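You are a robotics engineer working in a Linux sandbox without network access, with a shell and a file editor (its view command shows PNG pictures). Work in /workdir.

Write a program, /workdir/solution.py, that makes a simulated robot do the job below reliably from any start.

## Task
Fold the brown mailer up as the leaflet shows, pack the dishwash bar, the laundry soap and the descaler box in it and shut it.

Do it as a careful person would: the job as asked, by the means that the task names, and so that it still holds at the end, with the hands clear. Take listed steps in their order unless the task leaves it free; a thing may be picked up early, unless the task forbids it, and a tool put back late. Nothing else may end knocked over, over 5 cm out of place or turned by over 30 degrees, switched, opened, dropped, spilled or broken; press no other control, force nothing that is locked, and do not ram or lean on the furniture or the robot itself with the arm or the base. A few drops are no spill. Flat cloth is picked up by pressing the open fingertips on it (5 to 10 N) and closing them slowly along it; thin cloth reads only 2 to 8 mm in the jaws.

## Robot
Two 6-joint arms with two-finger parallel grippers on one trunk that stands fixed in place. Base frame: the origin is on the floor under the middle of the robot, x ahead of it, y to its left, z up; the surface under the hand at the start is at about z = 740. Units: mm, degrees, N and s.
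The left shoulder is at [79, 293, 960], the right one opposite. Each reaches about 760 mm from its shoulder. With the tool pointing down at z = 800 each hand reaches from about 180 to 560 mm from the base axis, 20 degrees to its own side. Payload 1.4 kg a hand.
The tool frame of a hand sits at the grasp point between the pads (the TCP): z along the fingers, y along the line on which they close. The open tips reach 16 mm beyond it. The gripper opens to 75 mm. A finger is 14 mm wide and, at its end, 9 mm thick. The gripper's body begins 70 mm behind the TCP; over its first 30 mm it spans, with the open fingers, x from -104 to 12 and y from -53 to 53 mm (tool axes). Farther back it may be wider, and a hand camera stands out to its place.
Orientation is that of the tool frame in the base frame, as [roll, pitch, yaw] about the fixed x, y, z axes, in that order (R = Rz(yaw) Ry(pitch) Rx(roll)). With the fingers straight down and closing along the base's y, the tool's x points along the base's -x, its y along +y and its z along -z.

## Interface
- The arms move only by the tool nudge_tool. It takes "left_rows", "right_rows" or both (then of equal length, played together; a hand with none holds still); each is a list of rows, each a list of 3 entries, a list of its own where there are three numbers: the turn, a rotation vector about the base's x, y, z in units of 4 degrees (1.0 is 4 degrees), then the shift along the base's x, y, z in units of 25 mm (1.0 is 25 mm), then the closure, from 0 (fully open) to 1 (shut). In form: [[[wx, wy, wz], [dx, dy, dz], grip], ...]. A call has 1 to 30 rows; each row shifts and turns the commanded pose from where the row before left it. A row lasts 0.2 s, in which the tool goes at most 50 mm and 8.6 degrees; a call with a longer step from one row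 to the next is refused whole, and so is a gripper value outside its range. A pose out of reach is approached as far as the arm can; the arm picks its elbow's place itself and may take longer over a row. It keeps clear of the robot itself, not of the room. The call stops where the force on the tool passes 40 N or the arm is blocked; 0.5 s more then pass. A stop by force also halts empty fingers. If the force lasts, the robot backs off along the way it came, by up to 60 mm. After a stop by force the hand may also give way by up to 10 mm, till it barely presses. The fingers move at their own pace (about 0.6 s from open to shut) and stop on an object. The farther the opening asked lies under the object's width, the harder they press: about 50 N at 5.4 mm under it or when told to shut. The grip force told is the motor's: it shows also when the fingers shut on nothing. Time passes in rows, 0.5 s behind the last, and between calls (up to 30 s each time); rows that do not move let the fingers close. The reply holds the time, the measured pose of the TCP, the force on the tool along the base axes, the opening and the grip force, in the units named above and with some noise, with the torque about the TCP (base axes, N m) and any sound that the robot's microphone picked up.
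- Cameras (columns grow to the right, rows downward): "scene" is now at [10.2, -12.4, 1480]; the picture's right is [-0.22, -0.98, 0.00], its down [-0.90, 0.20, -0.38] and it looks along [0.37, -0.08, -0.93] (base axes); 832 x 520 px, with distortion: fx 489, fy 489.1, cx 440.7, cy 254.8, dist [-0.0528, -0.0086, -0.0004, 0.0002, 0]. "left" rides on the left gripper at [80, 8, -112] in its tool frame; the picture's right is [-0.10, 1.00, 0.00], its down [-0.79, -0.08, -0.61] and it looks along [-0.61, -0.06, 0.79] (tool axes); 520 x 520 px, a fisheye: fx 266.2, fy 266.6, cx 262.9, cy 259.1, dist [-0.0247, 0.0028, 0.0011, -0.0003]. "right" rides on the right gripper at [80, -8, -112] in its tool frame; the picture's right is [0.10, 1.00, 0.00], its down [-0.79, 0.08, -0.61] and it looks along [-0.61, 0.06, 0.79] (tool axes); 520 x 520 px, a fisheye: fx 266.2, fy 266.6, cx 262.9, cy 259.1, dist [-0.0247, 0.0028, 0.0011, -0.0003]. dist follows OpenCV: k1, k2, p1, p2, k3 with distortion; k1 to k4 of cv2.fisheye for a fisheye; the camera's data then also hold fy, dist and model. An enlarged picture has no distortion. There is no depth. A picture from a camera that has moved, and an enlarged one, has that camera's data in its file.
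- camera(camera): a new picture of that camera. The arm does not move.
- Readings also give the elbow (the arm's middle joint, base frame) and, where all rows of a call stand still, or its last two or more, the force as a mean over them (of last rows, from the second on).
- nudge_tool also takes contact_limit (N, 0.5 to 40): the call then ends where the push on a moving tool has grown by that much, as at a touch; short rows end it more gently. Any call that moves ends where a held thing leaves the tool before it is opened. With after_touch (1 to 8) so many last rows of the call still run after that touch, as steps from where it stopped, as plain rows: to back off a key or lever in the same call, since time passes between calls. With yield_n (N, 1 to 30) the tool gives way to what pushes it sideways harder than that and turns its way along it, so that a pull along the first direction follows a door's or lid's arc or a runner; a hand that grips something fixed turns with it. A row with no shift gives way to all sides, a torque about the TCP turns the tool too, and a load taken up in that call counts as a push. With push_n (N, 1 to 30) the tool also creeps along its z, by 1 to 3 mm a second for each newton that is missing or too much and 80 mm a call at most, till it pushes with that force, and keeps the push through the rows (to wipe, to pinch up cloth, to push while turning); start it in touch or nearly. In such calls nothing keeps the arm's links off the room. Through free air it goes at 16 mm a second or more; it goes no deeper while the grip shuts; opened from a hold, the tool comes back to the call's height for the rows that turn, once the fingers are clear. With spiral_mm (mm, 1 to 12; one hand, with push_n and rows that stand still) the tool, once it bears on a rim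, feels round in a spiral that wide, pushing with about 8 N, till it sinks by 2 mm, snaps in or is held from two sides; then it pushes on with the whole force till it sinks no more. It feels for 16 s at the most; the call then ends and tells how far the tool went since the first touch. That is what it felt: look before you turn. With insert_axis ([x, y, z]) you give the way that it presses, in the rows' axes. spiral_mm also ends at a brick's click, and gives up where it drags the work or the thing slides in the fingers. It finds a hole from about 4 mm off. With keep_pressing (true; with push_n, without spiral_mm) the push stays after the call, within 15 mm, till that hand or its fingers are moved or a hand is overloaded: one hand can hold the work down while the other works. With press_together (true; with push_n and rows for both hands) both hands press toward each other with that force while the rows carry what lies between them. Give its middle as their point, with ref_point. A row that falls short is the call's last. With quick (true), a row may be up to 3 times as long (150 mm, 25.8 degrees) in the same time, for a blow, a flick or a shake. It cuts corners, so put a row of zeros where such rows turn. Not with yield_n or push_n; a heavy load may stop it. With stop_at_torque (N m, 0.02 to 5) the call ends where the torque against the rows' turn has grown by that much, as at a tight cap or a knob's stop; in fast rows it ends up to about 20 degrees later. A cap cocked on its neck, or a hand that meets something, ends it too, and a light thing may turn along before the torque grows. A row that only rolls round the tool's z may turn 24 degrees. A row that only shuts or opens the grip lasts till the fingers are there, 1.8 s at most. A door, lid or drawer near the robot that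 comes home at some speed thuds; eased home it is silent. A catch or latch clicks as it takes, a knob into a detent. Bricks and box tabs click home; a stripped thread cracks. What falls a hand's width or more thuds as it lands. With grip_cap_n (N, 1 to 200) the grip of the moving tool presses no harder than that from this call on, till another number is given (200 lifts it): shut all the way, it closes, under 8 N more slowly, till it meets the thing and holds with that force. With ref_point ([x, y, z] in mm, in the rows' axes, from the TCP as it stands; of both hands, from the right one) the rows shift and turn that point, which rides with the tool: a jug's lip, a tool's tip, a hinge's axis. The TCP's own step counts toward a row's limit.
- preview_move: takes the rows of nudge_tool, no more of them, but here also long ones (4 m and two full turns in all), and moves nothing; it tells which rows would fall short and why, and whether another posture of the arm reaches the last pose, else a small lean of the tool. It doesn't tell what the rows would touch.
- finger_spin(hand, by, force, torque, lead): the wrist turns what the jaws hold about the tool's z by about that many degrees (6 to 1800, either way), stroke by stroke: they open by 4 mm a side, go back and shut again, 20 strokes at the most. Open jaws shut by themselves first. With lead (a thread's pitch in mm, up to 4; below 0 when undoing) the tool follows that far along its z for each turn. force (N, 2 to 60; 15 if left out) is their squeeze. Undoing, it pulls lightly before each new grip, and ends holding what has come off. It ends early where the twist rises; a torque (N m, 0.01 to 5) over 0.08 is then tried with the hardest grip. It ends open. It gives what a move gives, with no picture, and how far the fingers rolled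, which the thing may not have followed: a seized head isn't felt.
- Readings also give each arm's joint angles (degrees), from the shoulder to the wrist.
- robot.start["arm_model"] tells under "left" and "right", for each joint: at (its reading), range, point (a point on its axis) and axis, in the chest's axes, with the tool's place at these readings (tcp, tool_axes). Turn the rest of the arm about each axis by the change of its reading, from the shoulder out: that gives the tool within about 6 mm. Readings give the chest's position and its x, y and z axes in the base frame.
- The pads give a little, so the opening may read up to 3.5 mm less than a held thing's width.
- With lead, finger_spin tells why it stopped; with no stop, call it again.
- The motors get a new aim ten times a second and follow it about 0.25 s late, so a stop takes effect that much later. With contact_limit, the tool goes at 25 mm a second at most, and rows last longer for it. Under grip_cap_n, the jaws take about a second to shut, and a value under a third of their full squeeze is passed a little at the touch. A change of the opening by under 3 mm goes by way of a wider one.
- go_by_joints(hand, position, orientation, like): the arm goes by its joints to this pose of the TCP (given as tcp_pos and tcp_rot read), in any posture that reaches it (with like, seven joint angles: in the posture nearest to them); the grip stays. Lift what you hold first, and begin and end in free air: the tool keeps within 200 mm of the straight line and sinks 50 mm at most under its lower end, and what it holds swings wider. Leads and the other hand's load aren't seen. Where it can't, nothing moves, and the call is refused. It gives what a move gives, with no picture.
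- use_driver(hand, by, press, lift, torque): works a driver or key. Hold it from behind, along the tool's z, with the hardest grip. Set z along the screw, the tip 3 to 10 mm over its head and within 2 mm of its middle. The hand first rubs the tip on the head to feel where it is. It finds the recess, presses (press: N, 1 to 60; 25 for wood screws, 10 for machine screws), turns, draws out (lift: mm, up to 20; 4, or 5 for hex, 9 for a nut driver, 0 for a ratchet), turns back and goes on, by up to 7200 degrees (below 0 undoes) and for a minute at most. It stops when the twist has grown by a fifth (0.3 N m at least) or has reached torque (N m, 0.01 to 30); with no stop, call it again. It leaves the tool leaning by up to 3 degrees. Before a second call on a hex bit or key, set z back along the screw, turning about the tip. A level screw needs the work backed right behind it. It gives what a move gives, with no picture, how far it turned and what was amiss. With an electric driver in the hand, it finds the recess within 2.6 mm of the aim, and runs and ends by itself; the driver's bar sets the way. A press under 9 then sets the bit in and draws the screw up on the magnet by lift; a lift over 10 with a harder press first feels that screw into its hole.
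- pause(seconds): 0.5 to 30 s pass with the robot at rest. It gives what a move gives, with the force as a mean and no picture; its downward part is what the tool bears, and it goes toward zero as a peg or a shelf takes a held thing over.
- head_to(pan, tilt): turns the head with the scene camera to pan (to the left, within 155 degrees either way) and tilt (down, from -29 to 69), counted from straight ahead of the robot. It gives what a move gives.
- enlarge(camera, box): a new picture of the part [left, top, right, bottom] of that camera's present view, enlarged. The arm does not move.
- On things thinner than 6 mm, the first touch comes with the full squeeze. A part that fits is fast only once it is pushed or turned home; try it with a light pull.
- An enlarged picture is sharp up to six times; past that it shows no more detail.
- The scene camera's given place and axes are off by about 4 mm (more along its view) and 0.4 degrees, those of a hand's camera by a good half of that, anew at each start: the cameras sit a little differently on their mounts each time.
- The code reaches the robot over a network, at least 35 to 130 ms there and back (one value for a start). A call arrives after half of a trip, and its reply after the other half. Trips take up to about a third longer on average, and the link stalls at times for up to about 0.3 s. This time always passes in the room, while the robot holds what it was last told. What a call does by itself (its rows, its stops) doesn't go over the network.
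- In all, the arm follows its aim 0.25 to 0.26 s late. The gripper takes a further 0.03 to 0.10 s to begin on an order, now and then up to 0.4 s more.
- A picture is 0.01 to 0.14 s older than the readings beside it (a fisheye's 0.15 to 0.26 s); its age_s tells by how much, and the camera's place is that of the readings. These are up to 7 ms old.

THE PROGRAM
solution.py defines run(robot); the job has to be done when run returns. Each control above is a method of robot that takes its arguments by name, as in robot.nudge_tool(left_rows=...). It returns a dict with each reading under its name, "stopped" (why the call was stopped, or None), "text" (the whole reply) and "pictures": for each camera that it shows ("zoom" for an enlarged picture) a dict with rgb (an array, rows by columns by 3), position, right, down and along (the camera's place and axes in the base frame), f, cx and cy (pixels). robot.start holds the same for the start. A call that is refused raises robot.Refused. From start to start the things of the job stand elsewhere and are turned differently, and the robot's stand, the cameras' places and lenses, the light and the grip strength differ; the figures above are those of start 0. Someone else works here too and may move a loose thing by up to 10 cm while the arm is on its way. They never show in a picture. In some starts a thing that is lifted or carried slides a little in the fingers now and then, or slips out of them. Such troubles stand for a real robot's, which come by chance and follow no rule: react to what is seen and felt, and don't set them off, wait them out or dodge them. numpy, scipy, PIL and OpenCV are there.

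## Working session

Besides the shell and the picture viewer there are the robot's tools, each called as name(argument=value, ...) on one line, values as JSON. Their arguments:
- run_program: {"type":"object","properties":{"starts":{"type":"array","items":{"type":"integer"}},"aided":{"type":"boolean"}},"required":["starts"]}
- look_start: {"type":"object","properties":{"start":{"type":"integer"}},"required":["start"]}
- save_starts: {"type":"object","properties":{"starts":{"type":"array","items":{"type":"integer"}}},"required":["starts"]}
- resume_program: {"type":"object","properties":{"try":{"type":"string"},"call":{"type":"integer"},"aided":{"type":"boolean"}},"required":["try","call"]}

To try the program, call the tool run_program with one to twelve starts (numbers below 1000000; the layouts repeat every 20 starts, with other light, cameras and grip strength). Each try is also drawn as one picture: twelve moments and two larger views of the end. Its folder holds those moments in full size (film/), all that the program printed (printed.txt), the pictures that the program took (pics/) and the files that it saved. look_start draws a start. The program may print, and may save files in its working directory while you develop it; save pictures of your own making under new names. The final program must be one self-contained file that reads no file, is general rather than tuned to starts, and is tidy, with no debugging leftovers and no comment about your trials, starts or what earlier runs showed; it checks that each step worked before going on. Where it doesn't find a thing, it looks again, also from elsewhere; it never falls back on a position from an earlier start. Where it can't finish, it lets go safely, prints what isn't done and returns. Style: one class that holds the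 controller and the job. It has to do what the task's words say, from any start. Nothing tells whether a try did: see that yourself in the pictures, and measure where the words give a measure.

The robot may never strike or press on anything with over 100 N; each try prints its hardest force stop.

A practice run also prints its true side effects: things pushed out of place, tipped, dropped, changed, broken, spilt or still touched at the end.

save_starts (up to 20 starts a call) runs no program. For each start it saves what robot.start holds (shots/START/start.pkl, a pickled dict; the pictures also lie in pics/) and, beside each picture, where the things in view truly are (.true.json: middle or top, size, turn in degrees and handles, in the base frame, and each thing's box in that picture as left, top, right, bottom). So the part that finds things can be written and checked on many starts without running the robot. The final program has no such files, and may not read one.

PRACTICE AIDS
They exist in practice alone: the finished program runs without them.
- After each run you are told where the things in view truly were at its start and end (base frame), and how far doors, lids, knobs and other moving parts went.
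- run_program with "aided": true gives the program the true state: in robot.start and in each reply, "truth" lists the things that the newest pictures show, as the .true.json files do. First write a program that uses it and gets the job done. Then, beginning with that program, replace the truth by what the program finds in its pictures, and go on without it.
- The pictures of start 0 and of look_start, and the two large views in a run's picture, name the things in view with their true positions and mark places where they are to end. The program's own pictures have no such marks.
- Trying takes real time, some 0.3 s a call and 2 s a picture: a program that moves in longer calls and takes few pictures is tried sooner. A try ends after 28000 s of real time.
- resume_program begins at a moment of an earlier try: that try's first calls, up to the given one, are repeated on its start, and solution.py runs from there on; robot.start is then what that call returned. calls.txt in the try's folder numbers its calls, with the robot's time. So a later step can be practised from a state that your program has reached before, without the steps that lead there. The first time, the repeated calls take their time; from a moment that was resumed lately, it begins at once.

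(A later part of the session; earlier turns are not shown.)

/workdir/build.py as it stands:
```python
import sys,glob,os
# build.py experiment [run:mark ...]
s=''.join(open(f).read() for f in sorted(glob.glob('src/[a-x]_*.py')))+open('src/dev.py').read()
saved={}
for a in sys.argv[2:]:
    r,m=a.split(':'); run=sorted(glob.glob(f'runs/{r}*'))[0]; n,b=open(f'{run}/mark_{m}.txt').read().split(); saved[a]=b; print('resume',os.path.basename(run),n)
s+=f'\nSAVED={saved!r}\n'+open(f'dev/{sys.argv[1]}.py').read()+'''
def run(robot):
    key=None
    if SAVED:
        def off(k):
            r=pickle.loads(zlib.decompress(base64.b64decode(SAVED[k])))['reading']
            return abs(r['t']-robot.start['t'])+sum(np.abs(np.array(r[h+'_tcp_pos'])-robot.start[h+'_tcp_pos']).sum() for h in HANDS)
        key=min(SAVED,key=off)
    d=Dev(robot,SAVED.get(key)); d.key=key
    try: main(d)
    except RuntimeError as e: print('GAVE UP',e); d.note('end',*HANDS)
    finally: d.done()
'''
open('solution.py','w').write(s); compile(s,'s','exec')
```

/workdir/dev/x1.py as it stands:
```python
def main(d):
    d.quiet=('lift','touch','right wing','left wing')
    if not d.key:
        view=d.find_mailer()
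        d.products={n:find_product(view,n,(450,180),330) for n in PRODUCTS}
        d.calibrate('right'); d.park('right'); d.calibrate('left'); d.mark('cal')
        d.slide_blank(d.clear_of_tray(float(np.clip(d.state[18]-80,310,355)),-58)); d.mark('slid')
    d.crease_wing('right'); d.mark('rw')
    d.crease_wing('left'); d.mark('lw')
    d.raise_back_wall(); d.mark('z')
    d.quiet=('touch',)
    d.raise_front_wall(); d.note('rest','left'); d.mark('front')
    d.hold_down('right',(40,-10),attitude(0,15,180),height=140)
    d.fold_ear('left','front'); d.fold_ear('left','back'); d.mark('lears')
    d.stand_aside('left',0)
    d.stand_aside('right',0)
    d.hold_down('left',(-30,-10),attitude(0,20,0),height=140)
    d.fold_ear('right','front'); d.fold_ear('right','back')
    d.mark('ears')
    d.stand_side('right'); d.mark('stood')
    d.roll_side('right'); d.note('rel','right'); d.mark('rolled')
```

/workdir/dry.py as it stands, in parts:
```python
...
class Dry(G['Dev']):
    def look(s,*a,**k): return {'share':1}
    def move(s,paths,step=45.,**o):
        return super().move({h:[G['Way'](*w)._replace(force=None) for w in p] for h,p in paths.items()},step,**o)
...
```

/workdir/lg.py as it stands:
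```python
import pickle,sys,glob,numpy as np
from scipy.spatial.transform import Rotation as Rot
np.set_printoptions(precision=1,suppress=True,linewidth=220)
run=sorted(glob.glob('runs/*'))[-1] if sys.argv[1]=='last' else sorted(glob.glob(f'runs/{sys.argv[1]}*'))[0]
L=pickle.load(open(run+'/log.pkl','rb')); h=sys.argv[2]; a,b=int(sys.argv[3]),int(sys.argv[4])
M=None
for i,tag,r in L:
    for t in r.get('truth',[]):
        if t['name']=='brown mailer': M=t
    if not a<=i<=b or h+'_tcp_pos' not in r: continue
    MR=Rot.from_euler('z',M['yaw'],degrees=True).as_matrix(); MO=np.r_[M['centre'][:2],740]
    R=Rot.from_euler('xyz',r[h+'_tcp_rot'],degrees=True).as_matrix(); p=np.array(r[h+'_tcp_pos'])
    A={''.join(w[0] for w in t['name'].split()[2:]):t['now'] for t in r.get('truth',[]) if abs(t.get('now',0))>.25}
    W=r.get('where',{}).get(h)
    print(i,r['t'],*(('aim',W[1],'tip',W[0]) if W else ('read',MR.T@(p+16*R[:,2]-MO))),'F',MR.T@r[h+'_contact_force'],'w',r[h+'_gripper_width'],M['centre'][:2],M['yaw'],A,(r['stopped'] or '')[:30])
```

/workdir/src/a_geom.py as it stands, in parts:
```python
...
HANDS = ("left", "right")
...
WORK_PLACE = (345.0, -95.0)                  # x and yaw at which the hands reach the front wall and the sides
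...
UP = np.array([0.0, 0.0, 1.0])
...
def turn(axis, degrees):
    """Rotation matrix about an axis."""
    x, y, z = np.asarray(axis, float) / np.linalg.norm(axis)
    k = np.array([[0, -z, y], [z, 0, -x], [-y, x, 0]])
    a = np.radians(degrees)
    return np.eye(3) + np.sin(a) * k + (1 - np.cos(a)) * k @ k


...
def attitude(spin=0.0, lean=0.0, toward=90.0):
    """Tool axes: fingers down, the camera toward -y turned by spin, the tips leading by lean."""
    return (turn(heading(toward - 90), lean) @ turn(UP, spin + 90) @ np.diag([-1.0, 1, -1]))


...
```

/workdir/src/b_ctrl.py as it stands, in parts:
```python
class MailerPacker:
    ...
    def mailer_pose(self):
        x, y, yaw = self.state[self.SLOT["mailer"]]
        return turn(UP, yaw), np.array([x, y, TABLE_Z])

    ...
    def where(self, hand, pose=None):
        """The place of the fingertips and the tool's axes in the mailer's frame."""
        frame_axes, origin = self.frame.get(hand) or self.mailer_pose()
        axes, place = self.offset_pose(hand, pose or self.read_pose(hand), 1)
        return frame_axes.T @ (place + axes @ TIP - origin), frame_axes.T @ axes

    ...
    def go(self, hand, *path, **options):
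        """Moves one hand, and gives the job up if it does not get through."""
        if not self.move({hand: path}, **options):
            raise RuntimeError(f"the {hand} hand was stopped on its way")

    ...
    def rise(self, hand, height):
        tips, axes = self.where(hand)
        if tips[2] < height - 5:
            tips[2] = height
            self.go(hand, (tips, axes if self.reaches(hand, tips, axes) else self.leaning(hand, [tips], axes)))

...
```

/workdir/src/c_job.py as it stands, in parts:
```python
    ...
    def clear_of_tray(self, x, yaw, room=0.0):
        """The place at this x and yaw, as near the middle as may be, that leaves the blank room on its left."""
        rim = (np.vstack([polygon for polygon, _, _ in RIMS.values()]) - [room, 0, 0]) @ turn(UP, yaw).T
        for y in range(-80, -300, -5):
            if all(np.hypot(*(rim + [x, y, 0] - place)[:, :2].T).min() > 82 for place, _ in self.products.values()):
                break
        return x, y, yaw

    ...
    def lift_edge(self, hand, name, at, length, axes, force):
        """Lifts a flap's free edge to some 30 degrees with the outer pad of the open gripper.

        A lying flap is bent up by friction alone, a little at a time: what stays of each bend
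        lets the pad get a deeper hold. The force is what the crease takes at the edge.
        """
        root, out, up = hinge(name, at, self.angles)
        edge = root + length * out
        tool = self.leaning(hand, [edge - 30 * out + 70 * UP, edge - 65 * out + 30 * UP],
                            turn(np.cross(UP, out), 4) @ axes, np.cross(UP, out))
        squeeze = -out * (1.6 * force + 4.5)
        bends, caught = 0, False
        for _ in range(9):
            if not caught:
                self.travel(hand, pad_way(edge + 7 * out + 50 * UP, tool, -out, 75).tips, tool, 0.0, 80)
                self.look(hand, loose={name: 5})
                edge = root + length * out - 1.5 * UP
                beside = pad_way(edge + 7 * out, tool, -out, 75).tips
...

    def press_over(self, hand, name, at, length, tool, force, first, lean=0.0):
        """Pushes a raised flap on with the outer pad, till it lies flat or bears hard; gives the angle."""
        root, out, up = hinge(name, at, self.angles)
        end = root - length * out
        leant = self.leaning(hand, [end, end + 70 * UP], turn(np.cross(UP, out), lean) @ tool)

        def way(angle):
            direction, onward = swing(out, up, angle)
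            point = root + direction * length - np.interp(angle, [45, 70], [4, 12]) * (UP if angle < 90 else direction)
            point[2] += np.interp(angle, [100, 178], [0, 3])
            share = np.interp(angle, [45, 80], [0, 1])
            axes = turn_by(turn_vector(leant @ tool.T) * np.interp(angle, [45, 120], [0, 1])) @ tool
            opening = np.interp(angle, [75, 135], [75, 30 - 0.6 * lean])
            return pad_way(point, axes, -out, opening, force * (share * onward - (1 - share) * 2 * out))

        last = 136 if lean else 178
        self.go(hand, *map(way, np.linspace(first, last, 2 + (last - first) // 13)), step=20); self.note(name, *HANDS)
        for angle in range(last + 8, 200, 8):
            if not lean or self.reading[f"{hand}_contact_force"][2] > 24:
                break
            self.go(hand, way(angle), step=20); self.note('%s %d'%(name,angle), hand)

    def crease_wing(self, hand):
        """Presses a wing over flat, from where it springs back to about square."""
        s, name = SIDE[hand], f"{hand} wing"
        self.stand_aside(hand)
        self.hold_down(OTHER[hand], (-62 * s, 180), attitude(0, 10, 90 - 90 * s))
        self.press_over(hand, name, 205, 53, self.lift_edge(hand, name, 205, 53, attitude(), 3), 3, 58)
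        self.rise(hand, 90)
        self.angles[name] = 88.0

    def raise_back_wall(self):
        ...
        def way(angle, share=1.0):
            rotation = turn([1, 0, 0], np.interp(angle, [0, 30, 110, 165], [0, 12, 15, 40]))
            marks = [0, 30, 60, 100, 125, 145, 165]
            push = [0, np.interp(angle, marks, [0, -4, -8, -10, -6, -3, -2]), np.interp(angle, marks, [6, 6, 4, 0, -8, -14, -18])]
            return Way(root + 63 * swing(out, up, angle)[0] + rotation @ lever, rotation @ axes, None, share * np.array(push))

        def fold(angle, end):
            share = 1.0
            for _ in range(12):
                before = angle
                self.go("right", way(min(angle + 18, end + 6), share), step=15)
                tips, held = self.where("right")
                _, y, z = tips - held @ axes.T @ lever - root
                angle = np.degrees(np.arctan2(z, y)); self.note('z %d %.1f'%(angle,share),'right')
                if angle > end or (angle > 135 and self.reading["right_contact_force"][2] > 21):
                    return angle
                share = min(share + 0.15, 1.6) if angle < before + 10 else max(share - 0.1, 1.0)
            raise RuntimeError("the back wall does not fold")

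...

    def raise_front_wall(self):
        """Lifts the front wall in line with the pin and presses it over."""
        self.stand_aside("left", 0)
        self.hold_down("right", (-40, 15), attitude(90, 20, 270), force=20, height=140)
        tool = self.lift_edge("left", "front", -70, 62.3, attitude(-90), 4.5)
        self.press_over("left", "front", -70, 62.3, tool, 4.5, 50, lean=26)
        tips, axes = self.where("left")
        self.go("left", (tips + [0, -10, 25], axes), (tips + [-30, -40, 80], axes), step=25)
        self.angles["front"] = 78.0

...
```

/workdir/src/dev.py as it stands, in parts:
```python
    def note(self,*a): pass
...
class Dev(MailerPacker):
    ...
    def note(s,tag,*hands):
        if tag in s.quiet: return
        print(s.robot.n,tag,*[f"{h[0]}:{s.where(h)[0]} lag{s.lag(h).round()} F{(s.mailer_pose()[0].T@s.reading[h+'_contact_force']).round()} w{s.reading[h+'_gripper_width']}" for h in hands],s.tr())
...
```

run_program(starts=[14,19,13], aided=true)

```text
start 14: the program ran to its end; ended at 148 s after 100 calls; force stops 1, the hardest at 42 N; side effects: parcel right dust is still touched; picture: runs/048_start14/film.png
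truly, at the start (base frame, mm): brown mailer middle [324.0, -141.0, 741.0], turned -85.0 degrees; dishwash bar middle [511.0, 231.0, 752.0], turned 101.0 degrees; brown mailer inside top [328.0, -141.0, 743.0], turned -85.0 degrees; laundry soap middle [428.0, 210.0, 752.0], turned 104.0 degrees; descaler box middle [346.0, 190.0, 752.0], turned 107.0 degrees; brown mailer left outer wall middle [312.0, -2.0, 741.0], turned to 0.0 degrees (shut 90.0, open 0.0); brown mailer back wall middle [422.0, -132.0, 741.0], turned to -0.0 degrees (shut 90.0, open 0.0); brown mailer front wall middle [227.0, -150.0, 741.0], turned to 0.0 degrees (shut 90.0, open 0.0); brown mailer left wall top middle [309.0, 33.0, 741.0], turned to 0.0 degrees (shut 90.0, open 0.0); brown mailer left back ear middle [409.0, 2.0, 741.0], turned to 0.0 degrees (shut 90.0, open 0.0); brown mailer left front ear middle [216.0, -15.0, 741.0], turned to -0.0 degrees (shut 90.0, open 0.0); bath cleaner card middle [246.0, 574.0, 778.0], turned -90.0 degrees; shelf divider middle [310.0, 397.0, 775.0], turned 0.0 degrees; brown mailer left inner wall middle [306.0, 67.0, 741.0], turned to 0.0 degrees (shut 90.0, open 0.0); shelf divider middle [360.0, 397.0, 775.0], turned 0.0 degrees; brown mailer right outer wall middle [336.0, -280.0, 741.0], turned to 0.0 degrees (shut 90.0, open 0.0)
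truly, at the end (base frame, mm): brown mailer middle [309.0, -130.0, 741.0], turned -64.0 degrees; dishwash bar middle [511.0, 231.0, 752.0], turned 101.0 degrees; brown mailer inside top [312.0, -128.0, 743.0], turned -64.0 degrees; laundry soap middle [428.0, 210.0, 752.0], turned 104.0 degrees; descaler box middle [346.0, 190.0, 752.0], turned 107.0 degrees; brown mailer right lid wing middle [412.0, -188.0, 836.0], turned to 88.2 degrees (shut 90.0, open 0.0); brown mailer right back ear middle [409.0, -231.0, 764.0], turned to -6.6 degrees (shut 90.0, open 0.0); brown mailer left lid wing middle [327.0, -13.0, 836.0], turned to 89.0 degrees (shut 90.0, open 0.0); brown mailer right outer wall middle [370.0, -256.0, 742.0], turned to 0.1 degrees (shut 90.0, open 0.0); brown mailer lid middle [378.0, -96.0, 815.0], turned to -109.4 degrees (shut 90.0, open 0.0); brown mailer back wall middle [348.0, -111.0, 763.0], turned to 137.5 degrees (shut 90.0, open 0.0); brown mailer right wall top middle [385.0, -287.0, 742.0], turned to 0.0 degrees (shut 90.0, open 0.0); brown mailer right inner wall middle [400.0, -318.0, 742.0], turned to -0.0 degrees (shut 90.0, open 0.0); brown mailer left back ear middle [292.0, 12.0, 764.0], turned to -6.6 degrees (shut 90.0, open 0.0); brown mailer tuck flap middle [452.0, -60.0, 859.0], turned to 0.1 degrees (shut 90.0, open 0.0); brown mailer left outer wall middle [248.0, -4.0, 742.0], turned to -0.0 degrees (shut 90.0, open 0.0)
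truly, parts that move: brown mailer left outer wall turns from 90 (shut) to 0 (open) degrees: 0 at the start, 0 to 0.1 on the way, -0 at the end; brown mailer back wall turns from 90 (shut) to 0 (open) degrees: -0 at the start, -0.1 to 139.5 on the way, 137.5 at the end; brown mailer front wall turns from 90 (shut) to 0 (open) degrees: 0 at the start, 0 to 0.1 on the way, 0.1 at the end; brown mailer left wall top turns from 90 (shut) to 0 (open) degrees: 0 at the start, 0 to 0 on the way, -0 at the end; brown mailer left back ear turns from 90 (shut) to 0 (open) degrees: 0 at the start, -7 to 0.1 on the way, -6.6 at the end; brown mailer left front ear turns from 90 (shut) to 0 (open) degrees: -0 at the start, -0 to -0 on the way, 0 at the end; brown mailer left inner wall turns from 90 (shut) to 0 (open) degrees: 0 at the start, 0 to 0 on the way, -0 at the end; brown mailer right outer wall turns from 90 (shut) to 0 (open) degrees: 0 at the start, 0 to 0.3 on the way, 0.1 at the end
316.4 -144.3  -84.5] 
  look 11 right 209 0.99 chg [-0.2  0.9  0.7  0.2  0.2 -0.3] M [ 316.7 -143.1  -84.5] 
  tips left True [ 3.6 -0.2 -2.4]
  look 16 left 201 0.99 chg [ 8.3  1.6  3.1 -1.6  1.9 -0.2] M [ 319.3 -145.4  -84.7] 
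  look 18 left 169 0.98 chg [ 2.  -1.1  1.   0.5 -0.1 -0. ] M [ 320.2 -146.3  -84.8] 
  look 20 left 212 0.99 chg [ 0.2 -0.   0.2  0.2  0.3 -0.1] M [ 320.6 -146.6  -84.8] 
MARK cal 20 t 28.9 [[324.0, -141.0, 741.0] -85.0  ]
  look 30 right 181 0.98 chg [ -3.7 -16.6   0.    0.2   0.   -4.7] M [ 314.  -128.8  -62.8] 
MARK slid 30 t 42.0 [[319.0, -125.0, 742.0] -63.0  ]
  look 40 right 124 0.96 chg [ 2.5 -1.7 -0.4 -0.1 -0.1  0.1] M [ 315.9 -129.8  -62.8] rw=0
  look 47 right 123 0.94 chg [ 0.5 -0.6 -0.1 -0.  -0.1  0.1] M [ 316.2 -130.2  -62.8] rw=0
  look 54 right 123 0.95 chg [ 0.2 -0.6 -0.1 -0.  -0.1 -0.1] M [ 316.2 -130.3  -62.9] rw=-0
MARK rw 63 t 89.2 [[319.0, -125.0, 742.0] -63.0  rlw=91]
  look 72 left 128 0.99 chg [-1.8  2.1 -4.3  0.4  0.3 -0.2] M [ 315.1 -127.9  -63.1] rw=89 lw=2
MARK lw 81 t 118.8 [[319.0, -124.0, 742.0] -63.0  rlw=88 llw=92]
  look 89 right 160 0.95 chg [ 3.3 -4.6 -0.9  0.1 -0.1 -0.2] M [ 317.8 -130.8  -63.4] rw=89 lw=89
92 z 16 1.0 r:[ 97.  165.7  37.5] lag[ 1.  9. -4.] F[ 1.  5. -8.] w2.0 [[321.0, -129.0, 741.0] -63.0  bw=15 rlw=90 l=-8 llw=89?]
93 z 32 1.0 r:[ 96.8 156.8  56.8] lag[ 1. 19. -2.] F[ 1.  7. -9.] w2.0 [[321.0, -129.0, 741.0] -63.0  bw=30 rlw=90 l=-18 llw=89?]
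94 z 49 1.0 r:[ 96.6 144.5  71.2] lag[ 2. 31.  2.] F[ 1. 10. -7.] w2.0 [[321.0, -129.0, 741.0] -63.0  bw=47 rlw=90 l=-33 llw=89?]
95 z 65 1.0 r:[ 97.2 128.6  80.8] lag[ 3. 40.  3.] F[ 0.  2. -6.] w2.0 [[321.0, -129.0, 741.0] -63.0  bw=63 rlw=90 l=-49 llw=89?]
96 z 82 1.0 r:[ 96.6 110.3  86.8] lag[ 3. 46.  6.] F[ 1.  5. -3.] w2.0 [[321.0, -129.0, 741.0] -63.0  bw=80 rlw=90 l=-65 llw=89?]
97 z 106 1.0 r:[96.2 84.2 84.8] lag[ 4. 44.  6.] F[0. 7. 0.] w2.0 [[321.0, -129.0, 741.0] -63.0  bw=105 rlw=90 l=-91 llw=89?]
98 z 131 1.0 r:[95.9 57.2 76. ] lag[ 4. 37. 10.] F[1. 6. 5.] w2.0 [[321.0, -129.0, 741.0] -63.0  bw=130 rlw=90 l=-109 llw=89]
   STOP 100 stopped in row 3 (right hand): the force on the tool passed its limit at 42 N (the readings are from after the stop); the commanded pose is now the measured one
GAVE UP the right hand was stopped on its way
100 end l:[-98.7 -18.9 150.6] lag[0. 0. 0.] F[-0.  1. -1.] w0.0 r:[91.6 38.  74.1] lag[0. 0. 0.] F[-1. -0.  8.] w2.0 [[309.0, -130.0, 741.0] -64.0  bw=140 lbe=-7 rbe=-7 rlw=88 l=-112 llw=89]

start 19: the program ran to its end; ended at 144 s after 98 calls; force stops 0; side effects: parcel right dust is still touched; picture: runs/048_start19/film.png
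truly, at the start (base frame, mm): brown mailer middle [432.0, -200.0, 741.0], turned -97.0 degrees; dishwash bar middle [481.0, 129.0, 752.0], turned -93.0 degrees; brown mailer inside top [436.0, -201.0, 743.0], turned -97.0 degrees; laundry soap middle [566.0, 129.0, 752.0], turned -90.0 degrees; descaler box middle [651.0, 130.0, 752.0], turned -86.0 degrees; brown mailer front wall middle [335.0, -188.0, 741.0], turned to 0.0 degrees (shut 90.0, open 0.0); bath cleaner card middle [346.0, 474.0, 778.0], turned -90.0 degrees; brown mailer right front ear middle [320.0, -322.0, 741.0], turned to -0.0 degrees (shut 90.0, open 0.0); brown mailer left front ear middle [353.0, -54.0, 741.0], turned to -0.0 degrees (shut 90.0, open 0.0); brown mailer right outer wall middle [415.0, -339.0, 741.0], turned to 0.0 degrees (shut 90.0, open 0.0); floor wash card middle [346.0, 586.0, 778.0], turned -90.0 degrees; brown mailer left outer wall middle [450.0, -61.0, 741.0], turned to 0.0 degrees (shut 90.0, open 0.0); brown mailer right wall top middle [411.0, -374.0, 741.0], turned to 0.0 degrees (shut 90.0, open 0.0); brown mailer back wall middle [530.0, -212.0, 741.0], turned to -0.0 degrees (shut 90.0, open 0.0); shelf divider middle [410.0, 297.0, 775.0], turned 0.0 degrees; brown mailer left wall top middle [454.0, -27.0, 741.0], turned to 0.0 degrees (shut 90.0, open 0.0)
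truly, at the end (base frame, mm): brown mailer middle [325.0, -195.0, 748.0], turned -95.0 degrees; dishwash bar middle [481.0, 129.0, 752.0], turned -93.0 degrees; brown mailer inside top [329.0, -196.0, 749.0], turned -95.0 degrees; laundry soap middle [566.0, 129.0, 752.0], turned -90.0 degrees; descaler box middle [651.0, 130.0, 752.0], turned -86.0 degrees; brown mailer right lid wing middle [475.0, -303.0, 837.0], turned to 86.9 degrees (shut 90.0, open 0.0); brown mailer right back ear middle [393.0, -335.0, 781.0], turned to -0.7 degrees (shut 90.0, open 0.0); brown mailer lid middle [483.0, -206.0, 809.0], turned to -60.7 degrees (shut 90.0, open 0.0); brown mailer back wall middle [405.0, -201.0, 776.0], turned to 64.6 degrees (shut 90.0, open 0.0); brown mailer tuck flap middle [576.0, -214.0, 816.0], turned to 0.1 degrees (shut 90.0, open 0.0); brown mailer right outer wall middle [313.0, -335.0, 755.0], turned to 0.0 degrees (shut 90.0, open 0.0); brown mailer right wall top middle [310.0, -369.0, 756.0], turned to 0.0 degrees (shut 90.0, open 0.0); brown mailer left outer wall middle [338.0, -56.0, 742.0], turned to 1.7 degrees (shut 90.0, open 0.0); brown mailer left front ear middle [241.0, -53.0, 742.0], turned to -0.1 degrees (shut 90.0, open 0.0); brown mailer front wall middle [228.0, -187.0, 748.0], turned to 0.2 degrees (shut 90.0, open 0.0); brown mailer right inner wall middle [307.0, -403.0, 758.0], turned to -0.0 degrees (shut 90.0, open 0.0)
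truly, parts that move: brown mailer front wall turns from 90 (shut) to 0 (open) degrees: 0 at the start, 0 to 0.2 on the way, 0.2 at the end; brown mailer right front ear turns from 90 (shut) to 0 (open) degrees: -0 at the start, -0 to -0 on the way, 0 at the end; brown mailer left front ear turns from 90 (shut) to 0 (open) degrees: -0 at the start, -0.1 to -0 on the way, -0.1 at the end; brown mailer right outer wall turns from 90 (shut) to 0 (open) degrees: 0 at the start, 0 to 0.1 on the way, 0 at the end; brown mailer left outer wall turns from 90 (shut) to 0 (open) degrees: 0 at the start, 0 to 1.7 on the way, 1.7 at the end; brown mailer right wall top turns from 90 (shut) to 0 (open) degrees: 0 at the start, 0 to 0 on the way, 0 at the end; brown mailer back wall turns from 90 (shut) to 0 (open) degrees: -0 at the start, -0 to 140.7 on the way, 64.6 at the end; brown mailer left wall top turns from 90 (shut) to 0 (open) degrees: 0 at the start, 0 to 0.3 on the way, 0.2 at the end
tips left False [0. 0. 0.]
  look 15 left 197 0.98 chg [-11.6 -11.5  10.2  -3.3   0.2   2.4] M [ 438.1 -192.1  -95.8] 
  tips left True [ 3.5  2.1 -2.8]
  look 19 left 182 0.97 chg [ 2.1  0.3  0.1 -0.  -0.1  0.1] M [ 438.3 -192.1  -95.9] 
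  look 21 left 191 0.99 chg [ 1.5 -1.8  0.  -0.4 -0.1  0.2] M [ 438.  -192.5  -95.8] 
MARK cal 21 t 28.6 [[432.0, -200.0, 741.0] -97.0  ]
  look 29 right 185 0.99 chg [  6.8 -13.7   1.9   0.2   0.5  -8.8] M [ 374.4 -195.   -66.7] 
  look 38 right 178 0.98 chg [ 4.  -0.5  1.5  0.1  0.3 -1.9] M [ 362.8 -200.7  -59.8] 
MARK slid 38 t 50.7 [[355.0, -209.0, 741.0] -61.0  ]
  look 48 right 119 0.99 chg [ 2.5 -0.5  0.1  0.   0.2  0.1] M [ 365.1 -201.6  -59.7] rw=0
MARK rw 57 t 81.7 [[355.0, -209.0, 742.0] -61.0  rlw=89]
  look 66 left 114 0.96 chg [-2.7  4.  -3.2 -0.   0.3 -0.1] M [ 363.1 -198.4  -59.6] rw=88 lw=-0
MARK lw 75 t 110.9 [[355.0, -204.0, 742.0] -62.0  rlw=88 llw=91]
  look 83 right 183 0.96 chg [ 0.7 -2.1 -2.4 -0.2  0.3 -1. ] M [ 363.7 -197.5  -60.6] rw=88 lw=89
86 z 17 1.0 r:[ 99.1 163.1  36.7] lag[ 0.  5. -4.] F[ 2.  4. -7.] w1.9 [[355.0, -206.0, 741.0] -62.0  bw=16 l=-9 rlw=90 llw=88?]
87 z 35 1.0 r:[ 99.3 151.4  56.4] lag[ 2. 12. -1.] F[ 2.  4. -8.] w1.9 [[355.0, -206.0, 742.0] -62.0  bw=33 l=-22 rlw=89 llw=88?]
88 z 55 1.0 r:[ 99.4 135.2  70. ] lag[ 4. 23.  1.] F[ 1.  7. -9.] w1.9 [[355.0, -206.0, 741.0] -62.0  bw=51 l=-39 rlw=90 llw=88?]
89 z 80 1.0 r:[ 99.1 111.7  79.9] lag[ 6. 29.  4.] F[-2.  2. -8.] w1.9 [[355.0, -206.0, 742.0] -63.0  bw=74 l=-61 rlw=90 llw=88?]
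90 z 108 1.0 r:[99.  82.8 81.8] lag[ 8. 37.  6.] F[ 2. 11. -5.] w1.9 [[354.0, -206.0, 741.0] -63.0  bw=98 l=-84 rlw=89 llw=88?]
91 z 134 1.0 r:[97.3 52.9 73.3] lag[ 9. 32. 12.] F[2. 7. 4.] w1.9 [[354.0, -206.0, 741.0] -63.0  bw=125 l=-104 rlw=89 llw=88]
93 z 159 1.0 r:[90.2 25.6 58.5] lag[ 8. 36. 25.] F[-2. -4. 28.] w1.9 [[346.0, -206.0, 741.0] -64.0  bw=141 l=-111 rbe=-6 rlw=87 lbe=-6 llw=88]
94 rest r:[ 99.8 126.6  80.9] lag[ 1. -1.  1.] F[-2. -3.  0.] w1.9 [[358.0, -209.0, 745.0] -62.0 2 bw=68 l=-65 rlw=88 llw=88]
95 carry r:[128.4  36.1  80.9] lag[-1. -4.  0.] F[ 1.  2. -1.] w1.9 [[326.0, -195.0, 748.0] -95.0 3 low=2 bw=65 l=-61 rlw=87 llw=88]
  look 96 right FAILED
  look 97 scene FAILED
  look 98 right FAILED
GAVE UP the mailer is not seen as it should be
98 end l:[-55.8 -50.2 149.2] lag[-0.  3. -1.] F[-1.  1. -0.] w0.0 r:[101.1 122.5  79.6] lag[ 2. -4.  0.] F[ 0.  2. -1.] w1.9 [[325.0, -195.0, 748.0] -95.0 3 low=2 bw=65 l=-61 rlw=87 llw=88?]

start 13: the program ran to its end; ended at 81 s after 60 calls; force stops 0; side effects: parcel lid is still touched; parcel right dust is still touched; picture: runs/048_start13/film.png
truly, at the start (base frame, mm): brown mailer middle [332.0, -106.0, 741.0], turned -83.0 degrees; dishwash bar middle [513.0, 208.0, 752.0], turned 72.0 degrees; brown mailer inside top [336.0, -106.0, 743.0], turned -83.0 degrees; laundry soap middle [431.0, 230.0, 752.0], turned 75.0 degrees; descaler box middle [349.0, 252.0, 752.0], turned 78.0 degrees; picking tray middle [431.0, 230.0, 745.0], turned 75.0 degrees; brown mailer left front ear middle [220.0, 16.0, 741.0], turned to -0.0 degrees (shut 90.0, open 0.0); brown mailer front wall middle [235.0, -118.0, 741.0], turned to 0.0 degrees (shut 90.0, open 0.0); brown mailer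 left outer wall middle [315.0, 33.0, 741.0], turned to 0.0 degrees (shut 90.0, open 0.0); shelf divider middle [360.0, 397.0, 775.0], turned 0.0 degrees; shelf divider middle [410.0, 397.0, 775.0], turned 0.0 degrees; shelf divider middle [310.0, 397.0, 775.0], turned 0.0 degrees; brown mailer left wall top middle [311.0, 67.0, 741.0], turned to 0.0 degrees (shut 90.0, open 0.0); shelf divider middle [460.0, 397.0, 775.0], turned 0.0 degrees; divider holder middle [410.0, 397.0, 750.0], turned -90.0 degrees; brown mailer left inner wall middle [307.0, 101.0, 741.0], turned to 0.0 degrees (shut 90.0, open 0.0)
truly, at the end (base frame, mm): brown mailer middle [322.0, -116.0, 742.0], turned -62.0 degrees; dishwash bar middle [513.0, 208.0, 752.0], turned 72.0 degrees; brown mailer inside top [325.0, -114.0, 743.0], turned -62.0 degrees; laundry soap middle [431.0, 230.0, 752.0], turned 75.0 degrees; descaler box middle [349.0, 252.0, 752.0], turned 78.0 degrees; brown mailer right lid wing middle [533.0, -96.0, 758.0], turned to 136.5 degrees (shut 90.0, open 0.0); brown mailer lid middle [494.0, -26.0, 741.0], turned to 0.0 degrees (shut 90.0, open 0.0); brown mailer left lid wing middle [440.0, 82.0, 742.0], turned to 0.1 degrees (shut 90.0, open 0.0); brown mailer back wall middle [409.0, -70.0, 741.0], turned to -0.0 degrees (shut 90.0, open 0.0); brown mailer tuck flap middle [577.0, 17.0, 742.0], turned to 0.1 degrees (shut 90.0, open 0.0); brown mailer left back ear middle [345.0, 49.0, 742.0], turned to 0.1 degrees (shut 90.0, open 0.0); brown mailer right back ear middle [470.0, -190.0, 742.0], turned to 0.0 degrees (shut 90.0, open 0.0); brown mailer left outer wall middle [257.0, 9.0, 742.0], turned to 0.0 degrees (shut 90.0, open 0.0); picking tray middle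 [431.0, 230.0, 745.0], turned 75.0 degrees; brown mailer left wall top middle [241.0, 39.0, 742.0], turned to -0.0 degrees (shut 90.0, open 0.0); brown mailer right outer wall middle [387.0, -240.0, 742.0], turned to 0.0 degrees (shut 90.0, open 0.0)
truly, parts that move: brown mailer left front ear turns from 90 (shut) to 0 (open) degrees: -0 at the start, -0 to -0 on the way, -0 at the end; brown mailer front wall turns from 90 (shut) to 0 (open) degrees: 0 at the start, 0 to 0 on the way, 0 at the end; brown mailer left outer wall turns from 90 (shut) to 0 (open) degrees: 0 at the start, 0 to 0 on the way, 0 at the end; brown mailer left wall top turns from 90 (shut) to 0 (open) degrees: 0 at the start, 0 to 0 on the way, -0 at the end; brown mailer left inner wall turns from 90 (shut) to 0 (open) degrees: 0 at the start, 0 to 0 on the way, -0 at the end; brown mailer right inner wall turns from 90 (shut) to 0 (open) degrees: 0 at the start, 0 to 0 on the way, -0 at the end; brown mailer right wall top turns from 90 (shut) to 0 (open) degrees: 0 at the start, 0 to 0 on the way, -0 at the end; brown mailer right front ear turns from 90 (shut) to 0 (open) degrees: -0 at the start, -0 to -0 on the way, -0 at the end
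  look 3 scene 347 0.99 chg [-6.3 -2.4 -1.1  0.1 -0.3  0.4] M [ 329.4 -108.2  -82.8] 
  tips right True [ 3.  -3.1 -2. ]
  look 7 right 196 0.99 chg [ 3.4  6.1  0.9  2.3 -1.2  0.1] M [ 327.8 -109.5  -82.9] 
  look 9 right 175 0.98 chg [ 0.  -3.4 -1.  -0.6  0.1  0.8] M [ 326.9 -108.8  -82.9] 
  look 11 right 191 0.98 chg [-0.8  2.4  0.6  0.8  0.1 -0.8] M [ 326.6 -105.1  -83.1] 
  tips left True [ 0.8  1.2 -0.3]
  look 16 left 189 1.00 chg [  8.  -26.7  22.   -4.5  -5.9  -2.4] M [ 324.7 -102.6  -83. ] 
  look 18 left 188 0.98 chg [-4.8  7.9 -9.7  1.   0.7 -0.5] M [ 323.2 -102.4  -82.8] 
  look 20 left 214 0.99 chg [-3.6 -0.1 -4.4  0.   0.7  0.3] M [ 323.2 -103.5  -82.7] 
MARK cal 20 t 29.1 [[332.0, -106.0, 741.0] -83.0  ]
  look 30 right 166 0.99 chg [-15.3 -20.1   1.5   0.1   0.2  -8.2] M [ 311.  -107.6  -68.4] 
  look 40 right 175 0.99 chg [ -5.  -10.5   1.1  -0.    0.2  -3.7] M [ 312.5 -111.   -62.2] 
MARK slid 40 t 51.7 [[321.0, -116.0, 741.0] -63.0  ]
  look 51 right 122 0.94 chg [ 2.3  0.1 -0.7 -0.1 -0.1 -0. ] M [ 314.2 -110.4  -62.3] rw=0
   SHORT 60 right hand out of reach, approached as far as the arm can: row 1 (row 1: the arm would meet the other arm; short by 4.0 mm and 0.0 degrees)
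GAVE UP the right hand was stopped on its way
60 end l:[-64.8 175.7  -6.8] lag[20. -0. 12.] F[ 1.  1. 15.] w0.1 r:[ 42.8 202.3  41.7] lag[0. 0. 0.] F[ 1.  5. -1.] w29.9 [[322.0, -116.0, 742.0] -62.0  rlw=136]
```

```bash
cd /workdir; python3 lg.py 048_start14 right 41 63 | cut -c1-170; python3 lg.py 048_start19 right 49 56 | cut -c1-170;python3 lg.py 048_start13 right 52 58 | cut -c1-170
```

```text
41 54.7 aim [119.6 204.3  10.5] tip [117.7 206.   14. ] F [-0.  -4.   1.5] w 74.8 [319.0, -125.0] -63.0 {} 
42 55.6 aim [119.6 204.3  -0.5] tip [118.5 205.2   3.9] F [-0.3  2.7  6. ] w 74.7 [319.0, -125.0] -63.0 {} 
43 58.7 aim [ 77.9 200.   24.8] tip [ 79.1 198.9  23.9] F [ 0.2  2.8 -1.3] w 74.8 [319.0, -125.0] -63.0 {} 
44 60.0 aim [109.1 204.3  52.9] tip [107.7 203.4  52.8] F [-0.8 -3.6 -0.5] w 74.8 [319.0, -125.0] -63.0 {} 
45 60.9 aim [107.7 203.4  80. ] tip [106.5 202.4  79.4] F [-0.2 -4.1 -0.2] w 74.8 [319.0, -125.0] -63.0 {} 
46 61.9 aim [119.6 204.3  53.9] tip [118.  202.7  56. ] F [-0.6 -2.6  0.2] w 74.8 [319.0, -125.0] -63.0 {} 
48 63.0 aim [119.6 204.3  10.5] tip [118.1 203.6  12.9] F [0.9 3.1 1. ] w 74.8 [319.0, -125.0] -63.0 {} 
49 63.9 aim [119.6 204.3  -0.5] tip [118.4 203.5   3.4] F [0.3 2.6 7.5] w 74.5 [319.0, -125.0] -63.0 {} 
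50 67.0 aim [ 77.9 200.   24.3] tip [ 80.  199.8  21.5] F [ 0.6  2.1 -1. ] w 74.7 [319.0, -125.0] -63.0 {} 
51 68.3 aim [109.1 204.3  52.4] tip [106.3 203.6  50.3] F [-1.5 -2.9 -1.2] w 74.7 [319.0, -125.0] -63.0 {} 
52 69.2 aim [106.3 203.6  80. ] tip [104.9 203.3  77.7] F [-0.4  0.4 -1.4] w 74.7 [319.0, -125.0] -63.0 {} 
53 70.2 aim [119.6 204.3  53.4] tip [118.6 205.   55.8] F [-0.6 -4.6  0.8] w 74.7 [319.0, -125.0] -63.0 {} 
55 71.4 aim [119.6 204.3  10.5] tip [118.2 204.2  11.3] F [-1.7 -5.5  0.9] w 74.7 [319.0, -125.0] -63.0 {} 
56 72.3 aim [119.6 204.3  -0.5] tip [118.9 203.7   3.2] F [-0.5  2.4  7.4] w 74.6 [319.0, -125.0] -63.0 {} 
57 75.4 aim [ 77.9 200.   24. ] tip [103.6 204.4  20.9] F [8.3 2.6 0. ] w 74.8 [319.0, -125.0] -63.0 {'rlw': 16.4} 
58 76.7 aim [119.6 204.3  22.1] tip [117.2 202.7  20.8] F [ 1.3  5.5 -0.5] w 74.8 [319.0, -125.0] -63.0 {'rlw': 1.0} 
59 80.2 aim [ 75.7 200.1  29.1] tip [102.  202.9  26.3] F [7.2 3.4 0.3] w 74.9 [319.0, -125.0] -63.0 {'rlw': 23.3} 
60 81.5 aim [119.6 204.3  27.2] tip [117.7 204.2  27.4] F [-0.3  4.7 -1. ] w 74.6 [319.0, -125.0] -63.0 {'rlw': 5.5} 
61 85.2 aim [ 75.7 200.1  29.1] tip [ 99.8 203.5  26.9] F [ 7.2  2.  -0.1] w 75.0 [319.0, -125.0] -63.0 {'rlw': 29.0} 
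62 88.1 aim [ 41.1 202.    4.5] tip [ 40.2 203.2   9.7] F [-0.9 -4.8  7.2] w 30.0 [319.0, -125.0] -63.0 {'rlw': 172.0} 
63 89.2 aim [ 40.2 203.2  90. ] tip [ 39.6 201.8  88.6] F [ 0.  -4.2  0.1] w 30.3 [319.0, -125.0] -63.0 {'rlw': 90.9} 
49 63.4 aim [119.6 203.9  10.4] tip [120.1 205.1  12.3] F [0.8 0.1 0.9] w 74.6 [355.0, -209.0] -61.0 {} 
50 64.2 aim [119.6 203.9  -0.6] tip [119.3 204.3   5.7] F [1.3 2.1 8.1] w 74.5 [355.0, -209.0] -61.0 {} 
51 67.5 aim [ 74.8 196.5  24.1] tip [104.7 204.   24.1] F [ 9.9  5.3 -1.4] w 74.9 [355.0, -209.0] -61.0 {'rlw': 18.0} 
52 68.9 aim [119.6 203.9  24.7] tip [117.7 203.4  26.8] F [-2.4 -6.   0.9] w 74.4 [355.0, -209.0] -61.0 {'rlw': 2.9} 
53 72.6 aim [ 72.6 196.6  29.2] tip [101.7 200.7  28.5] F [ 7.5 -1.1  0.4] w 75.1 [355.0, -209.0] -61.0 {'rlw': 26.3} 
54 73.9 aim [119.6 203.9  29.8] tip [119.8 202.6  31.2] F [ 1.   1.  -0.3] w 74.6 [355.0, -209.0] -61.0 {'rlw': 7.5} 
55 77.8 aim [ 72.6 196.6  29.2] tip [ 99.4 200.6  29.9] F [ 6.3 -0.3  0.5] w 75.3 [355.0, -209.0] -61.0 {'rlw': 32.7} 
56 80.6 aim [ 40.3 199.6   3.4] tip [ 42.3 200.9  10.9] F [-1.  -3.6  6.8] w 29.9 [355.0, -209.0] -61.0 {'rlw': 172.0, 'lwt': 0.3} 
52 64.0 aim [119.6 204.3  10.5] tip [118.6 204.8  13.3] F [0.6 0.3 0.2] w 74.5 [321.0, -116.0] -63.0 {} 
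53 64.7 aim [119.6 204.3  -0.5] tip [118.4 204.6   4.8] F [0.1 3.7 7.5] w 74.5 [321.0, -116.0] -63.0 {} 
54 67.8 aim [ 78.  200.5  25.9] tip [103.3 205.3  23. ] F [ 7.6 -0.4 -1.5] w 75.0 [321.0, -115.0] -63.0 {'rlw': 16.3} 
55 68.9 aim [119.6 204.3  23.8] tip [118.7 205.1  25. ] F [-1.2 -4.6  0.5] w 74.7 [321.0, -115.0] -63.0 {'rlw': 0.7} 
56 72.3 aim [ 75.7 200.6  31. ] tip [101.4 203.7  28.1] F [ 7.6 -0.3 -0.7] w 75.0 [321.0, -115.0] -63.0 {'rlw': 23.1} 
57 73.6 aim [119.6 204.3  28.8] tip [118.6 204.   30.6] F [-0.4 -2.8  1. ] w 74.5 [321.0, -115.0] -63.0 {'rlw': 5.3} 
58 77.3 aim [ 75.7 200.6  31. ] tip [ 99.4 203.6  29.2] F [ 6.3  0.  -0.2] w 74.8 [321.0, -115.0] -63.0 {'rlw': 28.9} 
```

```bash
cd /workdir; cat > ed.py <<'E'
class Ed:
    def __init__(s,f): s.f=f; s.s=open(f).read()
    def r(s,a,b,n=1):
        assert s.s.count(a)>=1,('missing',a); assert n==0 or s.s.count(a)==n,('count',s.s.count(a),a); s.s=s.s.replace(a,b); return s
    def cut(s,a,b,new):
        i=s.s.index(a); j=s.s.index(b,i) if b else len(s.s); s.s=s.s[:i]+new+s.s[j:]; return s
    def w(s): open(s.f,'w').write(s.s)
E
python3 - <<'E'
from ed import Ed
e=Ed('src/c_job.py')
e.r("turn(np.cross(UP, out), 4) @ axes","turn(np.cross(UP, out), 6) @ axes")
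e.cut("        last = 136 if lean else 178","    def crease_wing",'''        self.move({hand: [way(a) for a in np.linspace(first, last, 2 + (last - first) // 13)]}, step=20); self.note(name, *HANDS)
        for angle in range(last + 6, 195, 6):
            if self.reading[f"{hand}_contact_force"][2] > bear or not self.move({hand: [way(angle)]}, step=20):
                break
            self.note('%s %d'%(name,angle), hand)
        tips, axes = self.where(hand)
        self.go(hand, (tips + 5 * out + 25 * UP, axes), (tips + 40 * out + 75 * UP, axes), step=25)

''')
e.r("force, first, lean=0.0):","force, first, last, bear):").r("turn(np.cross(UP, out), lean) @ tool","turn(np.cross(UP, out), 20) @ tool").r("[75, 30 - 0.6 * lean]","[75, 15]")
e.r("till it lies flat or bears hard; gives the angle.","from one angle to another and on till it bears.")
e.r("attitude(), 3), 3, 58)\n        self.rise(hand, 90)\n","attitude(), 3), 3, 58, 170, 7)\n")
e.r('''tool, 4.5, 50, lean=26)
        tips, axes = self.where("left")
        self.go("left", (tips + [0, -10, 25], axes), (tips + [-30, -40, 80], axes), step=25)
''','''tool, 4.5, 50, 130, 24)
''')
e.cut("        def fold(angle, end):","    def raise_front_wall",'''        def fold(angle, end, step):
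            share = 1.0
            for _ in range(12):
                before = angle
                free = self.move({"right": [way(angle + step, share)]}, step=15)
                tips, held = self.where("right")
                _, y, z = tips - held @ axes.T @ lever - root
                angle = np.degrees(np.arctan2(z, y)); self.note('z %d %.1f'%(angle,share),'right')
                if angle > end or (angle > 130 and (not free or self.reading["right_contact_force"][2] > 17)):
                    return angle
                share = min(share + 0.15, 1.6) if angle < before + step / 2 else max(share - 0.1, 1.0)
            raise RuntimeError("the back wall does not fold")

        angle = fold(0, 108, 17)
        self.go("left", ([-10, -10, 60], attitude(-180, 30, 0)), ([-100, -20, 150], attitude(-150, 30, 0)))
        angle = fold(angle, 155, 6)
        self.go("right", *map(way, np.linspace(angle, 66, 6), (0.5, 0.4, 0.3, 0.2, 0.1, 0)), step=15); self.note('rest','right')
        target = self.clear_of_tray(*WORK_PLACE, 5)
        x, y, yaw = target - self.state[self.SLOT["mailer"]]
        shift, (tips, held, *_) = self.mailer_pose()[0].T @ [x, y, 0], way(66)
        self.go("right", *((turn(UP, yaw * f) @ tips + shift * f - 5 * UP, turn(UP, yaw * f) @ held) for f in (0.33, 0.67, 1)), step=25)
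        self.state[self.SLOT["mailer"]], self.frame = target, {}; self.note('carry','right')
        self.go("right", (*self.where("right"), 0.6))
        self.rise("right", 170)
        self.angles.update(back=64.0, lid=-66.0)
        self.look("right", slack=12, loose={"back": 8, "lid": 10})

''')
e.w()
e=Ed('dev/x1.py'); e.r("d.quiet=('lift','touch','right wing','left wing')","d.quiet=('lift','touch','right','left','z')").w()
e=Ed('src/dev.py'); e.r("if tag in s.quiet: return","if tag.split()[0] in s.quiet: return").w()
E
python3 build.py x1 047_start19:slid 047_start14:slid && python3 dry.py && python3 build.py x1
```

```text
resume 047_start19 38
resume 047_start14 30
dry 047_start19:slid
   DRY reach right row 4 [ 579. -219.  827.] [ -0.  85.   4.  84.  56. -18.] 5.5 ['go', 'move', 'move', 'send']
  mark rw 77.6
GAVE UP the right hand does not reach its work ['main', 'crease_wing', 'hold_down', 'leaning']
dry 047_start14:slid
  mark rw 69.7
  mark lw 98.1
  mark z 134.1
  mark front 171.3
  mark lears 205.5
  mark ears 238.9
  mark stood 261.9
  mark rolled 279.1
```

```bash
cd /workdir; python3 - <<'E'
from ed import Ed
e=Ed('src/c_job.py')
e.r('''        self.go(hand, (tips + 5 * out + 25 * UP, axes), (tips + 40 * out + 75 * UP, axes), step=25)
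''','''        self.go(hand, (tips + 5 * out + 25 * UP, axes), step=25)
        self.rise(hand, 90)
''').w()
e=Ed('src/b_ctrl.py')
e.r('''        weight = np.array([1, 1, 1, 3.5''','''        joints[2] = max(joints[2], 45)
        weight = np.array([1, 1, 1, 3.5''').w()
E
python3 build.py x1 047_start19:slid 047_start14:slid && python3 dry.py && python3 build.py x1
```

```text
resume 047_start19 38
resume 047_start14 30
dry 047_start19:slid
  mark rw 78.0
  mark lw 106.6
  mark z 141.8
  mark front 179.6
  mark lears 213.8
  mark ears 247.0
  mark stood 270.0
  mark rolled 287.2
dry 047_start14:slid
  mark rw 70.1
  mark lw 98.9
  mark z 134.1
  mark front 171.7
  mark lears 205.9
  mark ears 239.3
  mark stood 262.3
  mark rolled 279.5
```

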